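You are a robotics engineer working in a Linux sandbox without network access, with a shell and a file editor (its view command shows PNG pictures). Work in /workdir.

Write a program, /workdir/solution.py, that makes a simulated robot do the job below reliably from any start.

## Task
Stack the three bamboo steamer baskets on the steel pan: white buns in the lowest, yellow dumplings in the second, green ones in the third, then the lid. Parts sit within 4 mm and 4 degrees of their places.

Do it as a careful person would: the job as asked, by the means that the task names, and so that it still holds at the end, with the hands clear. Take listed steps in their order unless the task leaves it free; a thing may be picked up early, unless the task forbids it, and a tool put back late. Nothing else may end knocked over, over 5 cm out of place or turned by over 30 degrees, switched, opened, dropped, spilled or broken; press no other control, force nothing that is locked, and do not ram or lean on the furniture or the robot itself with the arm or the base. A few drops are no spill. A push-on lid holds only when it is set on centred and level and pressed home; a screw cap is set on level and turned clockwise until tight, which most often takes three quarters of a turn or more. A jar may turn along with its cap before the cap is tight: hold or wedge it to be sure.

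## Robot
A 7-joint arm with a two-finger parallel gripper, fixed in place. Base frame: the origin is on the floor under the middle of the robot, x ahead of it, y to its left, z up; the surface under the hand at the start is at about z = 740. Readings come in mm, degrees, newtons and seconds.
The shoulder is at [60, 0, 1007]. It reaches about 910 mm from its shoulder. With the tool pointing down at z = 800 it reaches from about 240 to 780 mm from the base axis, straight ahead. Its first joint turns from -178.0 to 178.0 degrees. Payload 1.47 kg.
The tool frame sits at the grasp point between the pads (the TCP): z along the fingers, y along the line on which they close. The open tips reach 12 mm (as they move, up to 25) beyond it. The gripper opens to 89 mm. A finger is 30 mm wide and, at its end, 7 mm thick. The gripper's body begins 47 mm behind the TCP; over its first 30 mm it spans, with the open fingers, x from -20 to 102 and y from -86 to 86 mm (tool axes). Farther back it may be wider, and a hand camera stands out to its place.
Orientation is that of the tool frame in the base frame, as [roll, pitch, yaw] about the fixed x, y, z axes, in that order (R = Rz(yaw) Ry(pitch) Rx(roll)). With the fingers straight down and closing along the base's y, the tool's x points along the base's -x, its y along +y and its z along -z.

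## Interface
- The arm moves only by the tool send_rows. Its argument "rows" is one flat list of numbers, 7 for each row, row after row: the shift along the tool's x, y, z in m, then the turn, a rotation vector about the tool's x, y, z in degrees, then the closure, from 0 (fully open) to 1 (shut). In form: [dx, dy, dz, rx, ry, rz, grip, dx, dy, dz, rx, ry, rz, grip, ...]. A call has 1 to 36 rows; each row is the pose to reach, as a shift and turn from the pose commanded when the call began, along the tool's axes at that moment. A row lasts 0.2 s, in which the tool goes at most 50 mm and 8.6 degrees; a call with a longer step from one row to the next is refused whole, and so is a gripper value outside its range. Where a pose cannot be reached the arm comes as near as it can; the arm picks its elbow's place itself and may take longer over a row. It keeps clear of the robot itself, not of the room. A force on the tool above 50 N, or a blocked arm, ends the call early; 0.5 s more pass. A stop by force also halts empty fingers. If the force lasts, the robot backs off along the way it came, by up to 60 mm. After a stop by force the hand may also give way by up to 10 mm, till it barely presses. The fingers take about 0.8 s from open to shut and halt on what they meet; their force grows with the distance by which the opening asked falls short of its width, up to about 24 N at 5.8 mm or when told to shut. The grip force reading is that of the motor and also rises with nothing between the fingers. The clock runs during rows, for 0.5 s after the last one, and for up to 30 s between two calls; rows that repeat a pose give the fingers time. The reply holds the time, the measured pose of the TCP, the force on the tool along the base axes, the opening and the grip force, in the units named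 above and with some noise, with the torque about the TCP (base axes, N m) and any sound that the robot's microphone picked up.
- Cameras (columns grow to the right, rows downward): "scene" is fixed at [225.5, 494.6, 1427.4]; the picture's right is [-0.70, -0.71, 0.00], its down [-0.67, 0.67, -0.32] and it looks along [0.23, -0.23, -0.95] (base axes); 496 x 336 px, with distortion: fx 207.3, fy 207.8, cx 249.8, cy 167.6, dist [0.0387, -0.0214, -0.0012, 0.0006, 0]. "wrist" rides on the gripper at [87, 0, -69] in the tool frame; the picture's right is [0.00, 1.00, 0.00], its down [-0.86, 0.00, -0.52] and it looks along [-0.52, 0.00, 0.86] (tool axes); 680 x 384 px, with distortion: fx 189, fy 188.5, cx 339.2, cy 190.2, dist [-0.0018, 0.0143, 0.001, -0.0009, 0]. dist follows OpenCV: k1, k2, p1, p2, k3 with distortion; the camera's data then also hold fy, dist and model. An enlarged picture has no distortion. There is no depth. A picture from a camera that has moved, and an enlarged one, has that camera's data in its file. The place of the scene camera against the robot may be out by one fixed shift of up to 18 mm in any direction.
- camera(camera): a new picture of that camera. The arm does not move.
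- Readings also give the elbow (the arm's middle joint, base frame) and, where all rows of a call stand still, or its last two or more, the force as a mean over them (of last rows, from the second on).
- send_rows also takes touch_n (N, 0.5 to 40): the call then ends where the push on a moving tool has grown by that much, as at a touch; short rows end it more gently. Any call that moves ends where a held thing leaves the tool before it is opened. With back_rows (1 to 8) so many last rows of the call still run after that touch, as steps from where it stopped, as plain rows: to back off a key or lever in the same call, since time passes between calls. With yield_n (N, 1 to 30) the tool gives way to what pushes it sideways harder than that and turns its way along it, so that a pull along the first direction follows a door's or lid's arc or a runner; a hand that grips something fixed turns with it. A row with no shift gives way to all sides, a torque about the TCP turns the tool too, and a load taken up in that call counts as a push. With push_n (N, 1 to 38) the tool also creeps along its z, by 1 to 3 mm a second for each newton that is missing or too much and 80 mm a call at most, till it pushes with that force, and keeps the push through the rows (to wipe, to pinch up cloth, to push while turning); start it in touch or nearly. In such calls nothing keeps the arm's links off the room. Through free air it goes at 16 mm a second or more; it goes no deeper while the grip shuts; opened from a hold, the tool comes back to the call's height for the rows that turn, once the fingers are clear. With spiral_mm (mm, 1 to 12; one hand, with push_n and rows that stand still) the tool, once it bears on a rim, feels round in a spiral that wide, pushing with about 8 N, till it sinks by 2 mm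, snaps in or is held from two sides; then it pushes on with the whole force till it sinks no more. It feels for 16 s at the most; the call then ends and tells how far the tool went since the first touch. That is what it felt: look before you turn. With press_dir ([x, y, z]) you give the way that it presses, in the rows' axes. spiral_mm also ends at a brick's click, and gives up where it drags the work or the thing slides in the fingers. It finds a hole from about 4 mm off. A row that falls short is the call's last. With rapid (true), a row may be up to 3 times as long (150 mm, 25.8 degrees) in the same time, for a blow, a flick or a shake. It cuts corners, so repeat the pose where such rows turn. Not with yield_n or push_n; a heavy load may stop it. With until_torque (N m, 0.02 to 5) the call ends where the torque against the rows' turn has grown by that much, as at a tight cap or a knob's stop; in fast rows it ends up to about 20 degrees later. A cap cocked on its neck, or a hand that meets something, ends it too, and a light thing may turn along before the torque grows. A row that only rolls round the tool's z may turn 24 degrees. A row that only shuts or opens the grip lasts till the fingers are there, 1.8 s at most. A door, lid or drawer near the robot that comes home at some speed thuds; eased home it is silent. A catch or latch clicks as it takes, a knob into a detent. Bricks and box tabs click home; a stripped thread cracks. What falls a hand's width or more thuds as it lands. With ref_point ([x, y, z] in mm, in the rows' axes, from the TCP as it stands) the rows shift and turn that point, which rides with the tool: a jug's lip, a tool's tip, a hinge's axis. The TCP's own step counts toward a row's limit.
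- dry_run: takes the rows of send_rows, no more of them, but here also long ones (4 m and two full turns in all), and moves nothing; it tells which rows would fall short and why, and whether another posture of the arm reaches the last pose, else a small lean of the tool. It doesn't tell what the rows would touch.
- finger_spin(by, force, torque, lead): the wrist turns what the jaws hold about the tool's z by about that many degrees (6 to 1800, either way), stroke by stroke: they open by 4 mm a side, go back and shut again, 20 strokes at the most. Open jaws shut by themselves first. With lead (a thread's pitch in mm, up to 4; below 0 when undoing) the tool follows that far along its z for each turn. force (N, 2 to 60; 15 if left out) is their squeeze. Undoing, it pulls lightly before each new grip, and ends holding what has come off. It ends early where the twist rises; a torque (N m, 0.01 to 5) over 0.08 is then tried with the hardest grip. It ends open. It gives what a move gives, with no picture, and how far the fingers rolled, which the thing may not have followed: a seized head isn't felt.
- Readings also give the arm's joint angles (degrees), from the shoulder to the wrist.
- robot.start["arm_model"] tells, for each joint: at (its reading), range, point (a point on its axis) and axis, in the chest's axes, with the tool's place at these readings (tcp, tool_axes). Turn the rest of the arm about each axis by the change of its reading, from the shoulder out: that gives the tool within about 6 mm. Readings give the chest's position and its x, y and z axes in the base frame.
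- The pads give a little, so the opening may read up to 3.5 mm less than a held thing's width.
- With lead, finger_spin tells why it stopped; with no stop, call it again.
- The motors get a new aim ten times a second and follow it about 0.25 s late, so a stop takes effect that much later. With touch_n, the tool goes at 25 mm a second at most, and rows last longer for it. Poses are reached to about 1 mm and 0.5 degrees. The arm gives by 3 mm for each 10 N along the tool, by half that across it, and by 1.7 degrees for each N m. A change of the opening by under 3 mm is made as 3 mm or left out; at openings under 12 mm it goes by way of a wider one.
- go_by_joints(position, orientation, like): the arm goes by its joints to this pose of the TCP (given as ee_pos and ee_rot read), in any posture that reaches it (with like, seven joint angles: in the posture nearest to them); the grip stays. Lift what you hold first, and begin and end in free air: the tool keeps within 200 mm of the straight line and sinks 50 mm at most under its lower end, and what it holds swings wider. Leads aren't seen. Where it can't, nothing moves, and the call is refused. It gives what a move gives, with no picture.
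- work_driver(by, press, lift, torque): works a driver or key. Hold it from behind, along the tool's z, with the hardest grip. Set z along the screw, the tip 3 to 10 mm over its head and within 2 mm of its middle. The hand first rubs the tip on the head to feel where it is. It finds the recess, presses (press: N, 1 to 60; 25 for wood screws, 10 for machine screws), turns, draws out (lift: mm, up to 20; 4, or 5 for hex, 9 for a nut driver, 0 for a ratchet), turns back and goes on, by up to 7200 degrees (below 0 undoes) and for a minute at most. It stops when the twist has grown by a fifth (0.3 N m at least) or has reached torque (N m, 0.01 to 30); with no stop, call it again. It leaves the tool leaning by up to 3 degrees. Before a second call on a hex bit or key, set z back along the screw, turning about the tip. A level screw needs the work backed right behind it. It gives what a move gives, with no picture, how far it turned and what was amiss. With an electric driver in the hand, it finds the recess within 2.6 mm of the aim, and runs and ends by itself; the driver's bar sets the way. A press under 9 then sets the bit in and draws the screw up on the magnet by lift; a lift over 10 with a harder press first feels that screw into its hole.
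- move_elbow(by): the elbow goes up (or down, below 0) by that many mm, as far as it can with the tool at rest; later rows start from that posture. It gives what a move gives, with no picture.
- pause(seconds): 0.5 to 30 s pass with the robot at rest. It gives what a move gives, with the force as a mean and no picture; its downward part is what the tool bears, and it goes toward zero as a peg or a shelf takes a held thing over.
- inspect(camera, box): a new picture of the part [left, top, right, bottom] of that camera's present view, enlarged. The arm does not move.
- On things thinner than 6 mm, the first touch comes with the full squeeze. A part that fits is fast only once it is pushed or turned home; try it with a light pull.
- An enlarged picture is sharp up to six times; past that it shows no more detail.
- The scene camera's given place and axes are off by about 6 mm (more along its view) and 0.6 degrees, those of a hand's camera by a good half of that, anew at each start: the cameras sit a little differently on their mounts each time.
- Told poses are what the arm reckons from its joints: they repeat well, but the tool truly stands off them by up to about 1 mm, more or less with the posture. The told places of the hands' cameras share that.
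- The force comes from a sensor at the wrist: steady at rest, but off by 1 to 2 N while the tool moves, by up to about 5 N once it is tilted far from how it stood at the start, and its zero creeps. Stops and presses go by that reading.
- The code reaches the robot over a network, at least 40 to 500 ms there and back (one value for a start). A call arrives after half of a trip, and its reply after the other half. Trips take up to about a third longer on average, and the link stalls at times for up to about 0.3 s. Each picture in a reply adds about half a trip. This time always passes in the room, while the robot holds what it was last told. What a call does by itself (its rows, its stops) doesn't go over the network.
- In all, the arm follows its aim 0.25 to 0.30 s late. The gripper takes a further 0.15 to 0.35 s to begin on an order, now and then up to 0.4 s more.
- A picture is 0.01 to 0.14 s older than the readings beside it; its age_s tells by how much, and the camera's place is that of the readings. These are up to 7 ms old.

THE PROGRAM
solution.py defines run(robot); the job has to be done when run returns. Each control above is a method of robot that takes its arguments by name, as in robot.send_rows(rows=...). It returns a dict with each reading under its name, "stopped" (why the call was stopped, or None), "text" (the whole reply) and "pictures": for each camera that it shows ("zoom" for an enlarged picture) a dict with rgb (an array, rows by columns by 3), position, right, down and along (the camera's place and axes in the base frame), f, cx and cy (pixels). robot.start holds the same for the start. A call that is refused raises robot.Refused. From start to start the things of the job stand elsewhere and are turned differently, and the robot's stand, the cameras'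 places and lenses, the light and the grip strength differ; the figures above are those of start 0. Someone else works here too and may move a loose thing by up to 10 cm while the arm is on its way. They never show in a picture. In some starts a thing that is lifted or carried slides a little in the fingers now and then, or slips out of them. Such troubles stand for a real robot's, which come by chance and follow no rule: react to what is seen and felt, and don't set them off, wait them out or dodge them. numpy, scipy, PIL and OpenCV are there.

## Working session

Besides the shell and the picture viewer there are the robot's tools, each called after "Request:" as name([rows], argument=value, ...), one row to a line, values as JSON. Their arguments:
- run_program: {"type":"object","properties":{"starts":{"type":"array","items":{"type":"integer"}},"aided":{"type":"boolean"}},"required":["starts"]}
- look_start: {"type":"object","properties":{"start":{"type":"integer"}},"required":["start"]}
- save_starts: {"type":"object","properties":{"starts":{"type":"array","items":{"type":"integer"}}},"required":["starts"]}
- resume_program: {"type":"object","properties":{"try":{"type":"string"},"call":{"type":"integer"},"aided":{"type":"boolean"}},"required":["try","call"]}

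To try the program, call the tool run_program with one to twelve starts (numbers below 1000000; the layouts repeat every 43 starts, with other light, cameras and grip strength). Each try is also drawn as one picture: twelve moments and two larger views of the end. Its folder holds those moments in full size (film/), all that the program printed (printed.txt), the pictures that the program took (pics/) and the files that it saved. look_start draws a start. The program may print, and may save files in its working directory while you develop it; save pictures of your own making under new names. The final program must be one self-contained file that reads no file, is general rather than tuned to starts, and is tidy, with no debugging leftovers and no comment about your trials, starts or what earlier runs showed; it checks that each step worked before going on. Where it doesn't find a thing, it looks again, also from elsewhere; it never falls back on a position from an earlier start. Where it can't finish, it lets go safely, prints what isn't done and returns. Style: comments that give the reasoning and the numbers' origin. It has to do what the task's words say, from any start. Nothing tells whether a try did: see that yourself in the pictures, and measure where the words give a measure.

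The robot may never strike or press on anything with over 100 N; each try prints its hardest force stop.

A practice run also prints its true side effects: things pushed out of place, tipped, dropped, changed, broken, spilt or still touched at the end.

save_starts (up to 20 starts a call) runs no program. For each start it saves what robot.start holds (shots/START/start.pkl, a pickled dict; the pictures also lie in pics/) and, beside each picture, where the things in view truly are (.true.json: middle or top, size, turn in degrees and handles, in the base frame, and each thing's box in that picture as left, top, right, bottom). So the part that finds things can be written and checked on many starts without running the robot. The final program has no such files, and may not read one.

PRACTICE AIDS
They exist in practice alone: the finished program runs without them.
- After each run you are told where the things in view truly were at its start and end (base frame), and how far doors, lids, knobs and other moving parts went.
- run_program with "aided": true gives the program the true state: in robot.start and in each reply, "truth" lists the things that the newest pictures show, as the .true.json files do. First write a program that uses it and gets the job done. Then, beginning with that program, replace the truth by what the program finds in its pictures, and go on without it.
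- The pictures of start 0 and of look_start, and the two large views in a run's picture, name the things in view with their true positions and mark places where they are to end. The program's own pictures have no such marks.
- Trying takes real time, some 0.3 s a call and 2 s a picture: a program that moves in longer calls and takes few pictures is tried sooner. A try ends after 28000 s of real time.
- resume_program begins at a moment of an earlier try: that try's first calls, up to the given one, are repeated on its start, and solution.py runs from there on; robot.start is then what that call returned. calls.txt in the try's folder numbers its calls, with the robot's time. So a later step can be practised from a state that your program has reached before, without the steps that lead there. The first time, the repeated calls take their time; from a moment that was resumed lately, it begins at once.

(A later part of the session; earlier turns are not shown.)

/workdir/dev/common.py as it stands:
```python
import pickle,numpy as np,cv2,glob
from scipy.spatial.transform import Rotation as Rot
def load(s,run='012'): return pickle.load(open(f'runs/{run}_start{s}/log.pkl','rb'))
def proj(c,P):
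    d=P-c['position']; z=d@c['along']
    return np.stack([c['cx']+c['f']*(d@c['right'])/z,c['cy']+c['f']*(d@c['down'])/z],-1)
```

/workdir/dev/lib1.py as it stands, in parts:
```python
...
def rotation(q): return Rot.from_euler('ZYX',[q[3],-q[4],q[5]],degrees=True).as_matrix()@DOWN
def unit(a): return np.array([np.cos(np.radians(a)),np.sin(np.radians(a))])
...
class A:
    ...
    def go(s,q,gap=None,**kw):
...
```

View /workdir/dev/z.png

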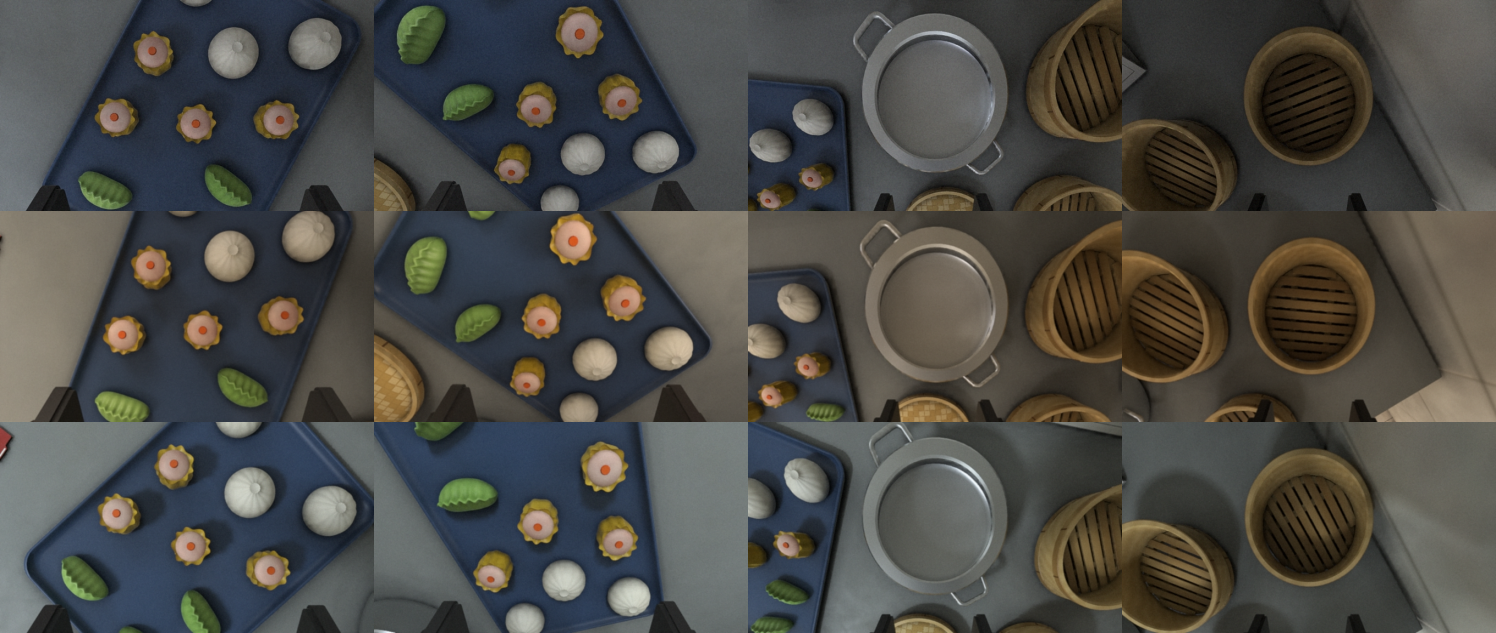

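```bash
cd /workdir && cat > dev/v3.py <<'E'
from common import *
from scipy.optimize import least_squares
np.set_printoptions(precision=2,suppress=True,linewidth=200)
def cam(c,m):
    A=np.array([c['right'],c['down'],c['along']]); A2=Rot.from_rotvec(m[3:],degrees=True).as_matrix()@A
    return dict(c,position=c['position']+A.T@m[:3],right=A2[0],down=A2[1],along=A2[2])
def back(c,px,z):
    px=np.atleast_2d(px); d=np.outer((px[:,0]-c['cx'])/c['f'],c['right'])+np.outer((px[:,1]-c['cy'])/c['f'],c['down'])+c['along']
    return c['position']+d*((z-c['position'][2])/d[:,2])[:,None]
M={}
for s in (21,18,3,9,11,7):
    L=load(s)['log']; T=L[0]['truth']
    lg=lambda c:np.log(cv2.GaussianBlur(c['rgb'].astype(np.float32),(0,0),.7)+6)
    o=lg(L[0]['pic'])[20:220,100:580].reshape(-1,3); o=o-o.mean(1,keepdims=True); w=np.median(o,0)
    P=np.array([t['centre'] for t in T if 'open' in t['name']]); P[:,2]=775
    obs=[]
    for e in L:
        if e['tag'] not in('cal',): continue
        f=lg(e['pic'])-w; a=f[...,0]-f[...,1]
        n,lab,st,ce=cv2.connectedComponentsWithStats((a>.48).astype(np.uint8))
        for i in range(1,n):
            if st[i,4]<30: continue
            q=back(e['pic'],ce[i],775)[0]; d=np.linalg.norm(P-q,axis=1)
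            if d.min()<15: obs.append((e['pic'],d.argmin(),ce[i]))
    def res(x):
        out=[]
        for c,k,px in obs:
            q=back(cam(c,x[:6]),px,x[6])[0]; out+=list((q[:2]-x[7+2*k:9+2*k])/.3)
        return np.r_[out,x[:3]/4,x[3:6]/.4]
    r=least_squares(res,np.r_[np.zeros(6),775,P[:,:2].ravel()])
    x=r.x; cov=np.linalg.inv(r.jac.T@r.jac)
    print(s,len(obs),'mount',x[:6],'z',x[6].round(2),'rms',(r.fun[:-6].std()*.3).round(2),'err',(x[7:].reshape(-1,2)-P[:,:2]).mean(0),'sd',np.sqrt(np.diag(cov))[:7])
    M[s]=(x[:6],w,x[6])
pickle.dump(M,open('dev/M.pkl','wb'))
E
python3 dev/v3.py
```

```text
21 16 mount [-0.47  1.85 -0.27 -0.32 -0.31  0.53] z 776.58 rms 0.24 err [ 1.22 -0.73] sd [0.45 0.71 1.27 0.14 0.11 0.32 0.52]
18 16 mount [ 0.83  1.14 -0.93  0.   -0.18  0.12] z 774.98 rms 0.13 err [-0.04  1.09] sd [0.45 0.79 1.36 0.16 0.11 0.29 0.54]
3 16 mount [-2.17  3.4  -3.76  0.08 -0.04  0.04] z 775.86 rms 0.06 err [-1.  -0.6] sd [0.47 0.77 1.37 0.15 0.12 0.3  0.52]
9 16 mount [ 0.21  4.18  6.16 -0.62 -0.04 -0.15] z 776.87 rms 0.43 err [-1.75  0.23] sd [0.42 0.86 1.31 0.18 0.11 0.29 0.57]
11 16 mount [ 1.87  3.36 -3.91 -0.31  0.16  0.38] z 778.02 rms 0.29 err [0.51 1.42] sd [0.43 0.88 1.42 0.18 0.11 0.29 0.56]
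7 16 mount [ 0.15 -0.26 -1.42 -0.41 -0.56  0.94] z 776.1 rms 0.32 err [-0.29 -1.65] sd [0.45 0.76 1.38 0.15 0.12 0.29 0.53]
```

```bash
cd /workdir && sed -i 's|return np.r_\[out,x\[:3\]/4,x\[3:6\]/.4\]|return np.r_[out,(x[6]-775.3)/.3,x[:3]/3,x[3:6]/.25]|' dev/v3.py && python3 dev/v3.py && cat > dev/v4.py <<'E'
from common import *
from scipy.optimize import least_squares
exec(open('dev/v3.py').read().split('M={}')[0].split('\n',1)[1])
M=pickle.load(open('dev/M.pkl','rb'))
def bun(m):
    r,h0,ht,hb,p=m; t=np.radians(np.arange(-60,90,7.5)); a=np.radians(np.arange(0,360,7.5))[:,None]
    rr=r*np.cos(t)**np.where(t>0,p,1); z=h0+np.where(t>0,ht-h0,hb)*np.sin(t)
    return np.stack([rr*np.cos(a),rr*np.sin(a),np.maximum(z,0)+0*a],-1).reshape(-1,3)
def cres(m):
    L,w,p,bul,y0,h1,H,q,s,mw,mh=m; t=np.sin(np.linspace(-np.pi/2,np.pi/2,25)); k=np.maximum(1-t*t,0); out=[]
    yc=y0-bul*k
    for sg in (-1,1):
        out+= [np.c_[L*t,yc+sg*w*k**p,h1+0*t],np.c_[L*t,yc+sg*w*.85*k**p,0*t],np.c_[L*t*(1+s)/2,yc+sg*w*mw*k**p,h1+(H-h1)*mh*k**q]]
    out.append(np.c_[L*t*s,yc,h1+(H-h1)*k**q])
    return np.vstack(out)
D=np.stack([np.cos(np.arange(32)*np.pi/16),np.sin(np.arange(32)*np.pi/16)],1)
for name,fn,m0 in (('bun',bun,[22,11,29,11,1]),('cres',cres,[26,13.5,.4,3,3,4,28,.5,.95,.7,.5])):
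    obs=[]
    for s in M:
        L=load(s)['log']; T=L[0]['truth']; m,w,_=M[s]
        for e in L:
            if e['tag'] not in ('cal','bun','open','cres'): continue
            c=cam(e['pic'],m); f=np.log(cv2.GaussianBlur(c['rgb'].astype(np.float32),(0,0),.7)+6)-w; a=f[...,0]-f[...,1]; b=f[...,1]-f[...,2]
            mask=(b>.14)&(a<-.02) if name=='cres' else (a+b>-.15)&(b<.25)
            mask=cv2.morphologyEx(mask.astype(np.uint8),cv2.MORPH_OPEN,np.ones((5,5)))
            n,lab,st,ce=cv2.connectedComponentsWithStats(mask)
            for t in T:
                if name not in t['name']: continue
                P=np.array(t['centre']); px=proj(c,P).round().astype(int)
                if not(0<=px[0]<680 and 0<=px[1]<380): continue
                i=lab[px[1],px[0]]; x,y,ww,hh,ar=st[i]; sc=c['f']/((P-c['position'])@c['along'])
                if i==0 or x<2 or y<2 or x+ww>677 or y+hh>c['rgb'].shape[0]-3 or not 900<ar/sc**2<2200: continue
                pts=np.argwhere(lab==i)[:,::-1]
                if cv2.contourArea(cv2.convexHull(pts))>1.06*ar: continue
                obs.append((c,P,t['yaw'],(pts@D.T).max(0)+.3,sc))
    def res(m,show=False):
        X=fn(m); out=[]; off=[]
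        for c,P,yaw,sup,sc in obs:
            R=Rot.from_euler('z',yaw,degrees=True).as_matrix(); W=X@R.T+[P[0],P[1],744]
            r=((proj(c,W)@D.T).max(0)-sup)/sc; sh=np.linalg.lstsq(D,r,rcond=None)[0]; out+=list(r-D@sh)+list(sh*.5); off.append(sh)
        if show: print('rms',np.std(out),'off',np.abs(off).mean(0))
        return np.array(out)
    r=least_squares(res,m0,loss='soft_l1',f_scale=.3,diff_step=1e-2); res(r.x,1); print(name,len(obs),r.x); X=fn(r.x); print(X.min(0),X.max(0))
# radial profiles
out=[]
for tag,z in (('basket',797),('lid',770),('pan',794)):
  row=[]
  for s in (21,3,11):
    L=load(s)['log']; e=[x for x in L if x['tag']==tag][0]; c=cam(e['pic'],M[s][0]); im=c['rgb'].astype(np.float32)
    A,Rr=np.meshgrid(np.radians(np.arange(0,360,1.5)),np.arange(84,54,-.15))
    def pol(p):
        m=proj(c,np.stack([p[0]+Rr*np.cos(A),p[1]+Rr*np.sin(A),z+0*A],-1)).astype(np.float32); return cv2.remap(im,m[...,0],m[...,1],cv2.INTER_LINEAR)
    def prof(p): return np.sqrt(np.linalg.norm(np.gradient(cv2.GaussianBlur(np.log(pol(p)+6),(0,0),1.5),axis=0),axis=2)).mean(1)
    from scipy.optimize import minimize
    p0=np.array(e['P'][:2]); r=minimize(lambda p:-(prof(p)**2).sum(),p0,method='Nelder-Mead',options=dict(initial_simplex=p0+[[0,0],[1,0],[0,1]]))
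    pr=prof(r.x); from scipy.signal import find_peaks
    k,_=find_peaks(pr,prominence=.01); print(tag,s,r.x-p0,[(float(Rr[i,0].round(1)),round(float(pr[i]),2)) for i in k])
E
python3 dev/v4.py
```

```text
21 16 mount [-0.56  0.79  0.06 -0.13 -0.3   0.23] z 775.6 rms 0.27 err [ 1.31 -0.6 ] sd [0.41 0.52 1.2  0.11 0.1  0.22 0.26]
18 16 mount [ 0.88  1.34 -0.87 -0.03 -0.16  0.07] z 775.21 rms 0.13 err [-0.06  1.07] sd [0.41 0.54 1.28 0.12 0.11 0.21 0.26]
3 16 mount [-2.17  2.94 -3.39  0.16 -0.04  0.01] z 775.45 rms 0.08 err [-0.98 -0.55] sd [0.42 0.55 1.29 0.12 0.11 0.22 0.26]
9 16 mount [ 0.16  2.6   6.48 -0.3  -0.06 -0.12] z 775.6 rms 0.45 err [-1.71  0.37] sd [0.39 0.56 1.22 0.13 0.11 0.21 0.26]
11 16 mount [ 1.58  0.78 -2.55  0.15  0.12  0.16] z 775.91 rms 0.37 err [0.57 1.64] sd [0.4  0.57 1.32 0.12 0.11 0.21 0.26]
7 16 mount [ 0.14 -1.16 -0.84 -0.24 -0.5   0.48] z 775.46 rms 0.35 err [-0.26 -1.58] sd [0.41 0.52 1.3  0.11 0.11 0.22 0.26]
rms 0.3004054281125268 off [1.14 1.  ]
bun 46 [23.53  8.81 28.55 18.05  0.81]
[-23.53 -23.53   0.  ] [23.53 23.53 28.38]
rms 0.3007081383651457 off [0.88 0.91]
cres 50 [25.44 14.53  0.46  3.91  3.36  4.33 29.69  0.41  1.03  0.94  0.24]
[-26.2  -15.08   0.  ] [26.2  13.98 29.69]
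basket 21 [ 1.48 -1.09] [(69.6, 0.3), (64.3, 0.2), (62.1, 0.19), (54.6, 0.14)]
basket 3 [-1.26 -0.59] [(69.4, 0.31), (64.2, 0.2), (61.9, 0.18), (54.7, 0.14)]
basket 11 [0.39 0.59] [(69.9, 0.3), (64.6, 0.21), (62.4, 0.2), (54.6, 0.14)]
lid 21 [-0.07 -1.3 ] [(80.7, 0.07), (67.2, 0.36), (62.4, 0.25), (60.1, 0.21), (58.5, 0.19)]
lid 3 [-1.27 -1.34] [(67.2, 0.36), (62.2, 0.27), (60.1, 0.2), (58.3, 0.18)]
lid 11 [-0.35  1.93] [(80.5, 0.08), (67.6, 0.36), (62.7, 0.27), (60.4, 0.24)]
pan 21 [ 1.24 -1.88] [(78.4, 0.24), (64.9, 0.25), (62.2, 0.26)]
pan 3 [-1.27 -1.08] [(78.4, 0.24), (64.9, 0.21), (61.9, 0.26), (58.0, 0.16)]
pan 11 [0.72 0.89] [(79.6, 0.2), (78.4, 0.23), (65.2, 0.2), (62.4, 0.29), (58.3, 0.16)]
```

```bash
cd /workdir && cat > dev/v5.py <<'E'
from common import *
exec(open('dev/v3.py').read().split('M={}')[0].split('\n',1)[1])
M=pickle.load(open('dev/M.pkl','rb'))
out=[]
def rect(c,P,yaw,z,half,n=440,off=(0,0)):
    X,Y=np.meshgrid(np.linspace(-half,half,n)+off[0],np.linspace(half,-half,n)+off[1]); R=Rot.from_euler('z',yaw,degrees=True).as_matrix()
    m=proj(c,np.stack([X,Y,0*X],-1)@R.T+[P[0],P[1],z]).astype(np.float32)
    o=cv2.convertScaleAbs(cv2.remap(c['rgb'][:,:,::-1],m[...,0],m[...,1],cv2.INTER_CUBIC),alpha=1.3)
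    for v in range(-200,200,20):
        i=int((v-off[0]+half)/(2*half)*n); j=int((half-v+off[1])/(2*half)*n)
        if 0<=i<n: o[::5,i]=(0,0,255); cv2.putText(o,str(v),(i,12),0,.35,(0,255,255))
        if 0<=j<n: o[j,::5]=(0,0,255); cv2.putText(o,str(v),(0,j),0,.35,(0,255,255))
    return o
s=3; L=load(s)['log']; E={x['tag']:x for x in L}
out.append(rect(cam(E['pan']['pic'],M[s][0]),E['pan']['P']+np.array([-1.3,-1.1,0]),-7,783,115))
out.append(rect(cam(E['lid']['pic'],M[s][0]),E['lid']['P']+np.array([-1.3,-1.3,0]),136,767,75))
out.append(rect(cam(L[1]['pic'],M[s][0]),[300,525.4],-43,752,60,off=(50,-100)))
cv2.imwrite('dev/z.png',np.hstack(out))
E
python3 dev/v5.py
cat > dev/e7.py <<'E'
def run(robot):
    a=A(robot)
    a.go([250,430,900,60,0,0],gap=0)
    c=np.array([251,474.]); ex=unit(-31); ey=unit(59)
    for d in (139,136,133,130,127,124):
        p=c-ey*d-ex*5
        a.go([*p,785,-31+180,0,0])
        a.go([*p,779,-31+180,0,0])
        R=rotation(a.q)
        r=robot.send_rows(rows=[float(x) for k in range(1,9) for x in (0,0,k*.002,0,0,0,1)],touch_n=3)
        print(d+7,round(r['ee_pos'][2]-24.3,1),[t['centre'] for t in r['truth'] if 'tray' in t['name']], ((np.array(r['ee_pos'][:2])-c)@-ey+7).round(1))
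        a.q[:3]=r['ee_pos']; a.go([*p,785,-31+180,0,0])
        if d==139: robot.camera(camera='wrist')
E
cat dev/lib1.py dev/e7.py > solution.py
```

```text
(no output)
```

View /workdir/dev/z.png

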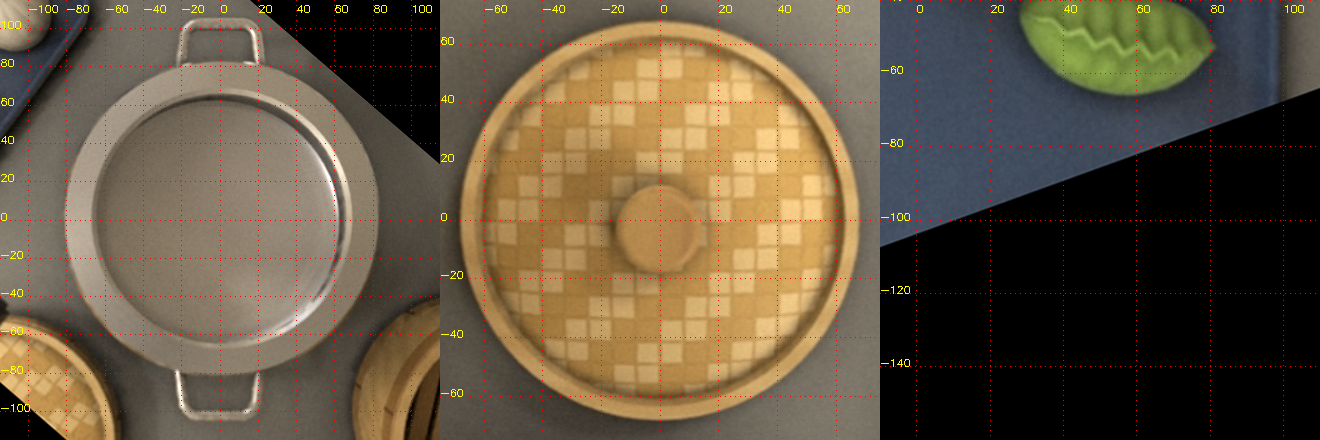

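Request:
run_program(starts=[17], aided=true)

```text
start 17: the program ran to its end; ended at 39 s after 26 calls; force stops 0; side effects: none; picture: runs/013_start17/film.png
truly, at the start (base frame, mm): steel steamer pan middle [454.0, 348.0, 767.0], turned -7.0 degrees; bamboo basket middle [467.0, 74.0, 768.0], turned -32.0 degrees; pork bun middle [251.0, 596.0, 759.0], turned -41.0 degrees; pork bun middle [358.0, 532.0, 759.0], turned -29.0 degrees; pork bun middle [283.0, 527.0, 759.0], turned -17.0 degrees; bamboo basket middle [605.0, 232.0, 768.0], turned -26.0 degrees; open dumpling middle [210.0, 527.0, 760.0], turned -41.0 degrees; open dumpling middle [317.0, 464.0, 760.0], turned -29.0 degrees; open dumpling middle [176.0, 472.0, 760.0], turned -17.0 degrees; open dumpling middle [245.0, 463.0, 760.0], turned -5.0 degrees; bamboo basket middle [713.0, 70.0, 768.0], turned -37.0 degrees; crescent dumpling middle [272.0, 402.0, 758.0], turned -41.0 degrees; crescent dumpling middle [157.0, 403.0, 758.0], turned -29.0 degrees; crescent dumpling middle [228.0, 356.0, 758.0], turned -17.0 degrees; woven steamer lid middle [331.0, 220.0, 766.0], turned 134.0 degrees; dim sum leaflet middle [652.0, 500.0, 873.0], turned -43.0 degrees
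truly, at the end (base frame, mm): steel steamer pan middle [454.0, 348.0, 767.0], turned -7.0 degrees; bamboo basket middle [467.0, 74.0, 768.0], turned -32.0 degrees; pork bun middle [251.0, 595.0, 759.0], turned -41.0 degrees; pork bun middle [357.0, 531.0, 759.0], turned -29.0 degrees; pork bun middle [282.0, 526.0, 759.0], turned -17.0 degrees; bamboo basket middle [605.0, 232.0, 768.0], turned -26.0 degrees; open dumpling middle [210.0, 526.0, 760.0], turned -41.0 degrees; open dumpling middle [316.0, 462.0, 760.0], turned -29.0 degrees; open dumpling middle [175.0, 471.0, 760.0], turned -17.0 degrees; open dumpling middle [244.0, 462.0, 760.0], turned -5.0 degrees; bamboo basket middle [713.0, 70.0, 768.0], turned -37.0 degrees; crescent dumpling middle [271.0, 401.0, 758.0], turned -41.0 degrees; crescent dumpling middle [156.0, 402.0, 758.0], turned -29.0 degrees; crescent dumpling middle [227.0, 355.0, 758.0], turned -17.0 degrees; woven steamer lid middle [331.0, 220.0, 766.0], turned 134.0 degrees; blue dim sum tray middle [250.0, 473.0, 746.0], turned -31.0 degrees
146 752.0 [[251.0, 474.0, 746.0]] 145.9
143 743.9 [[250.0, 473.0, 746.0]] 142.8
140 744.1 [[250.0, 473.0, 746.0]] 140.5
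137 743.8 [[250.0, 473.0, 746.0]] 136.7
134 743.7 [[250.0, 473.0, 746.0]] 134.0
131 743.9 [[250.0, 473.0, 746.0]] 130.8
```

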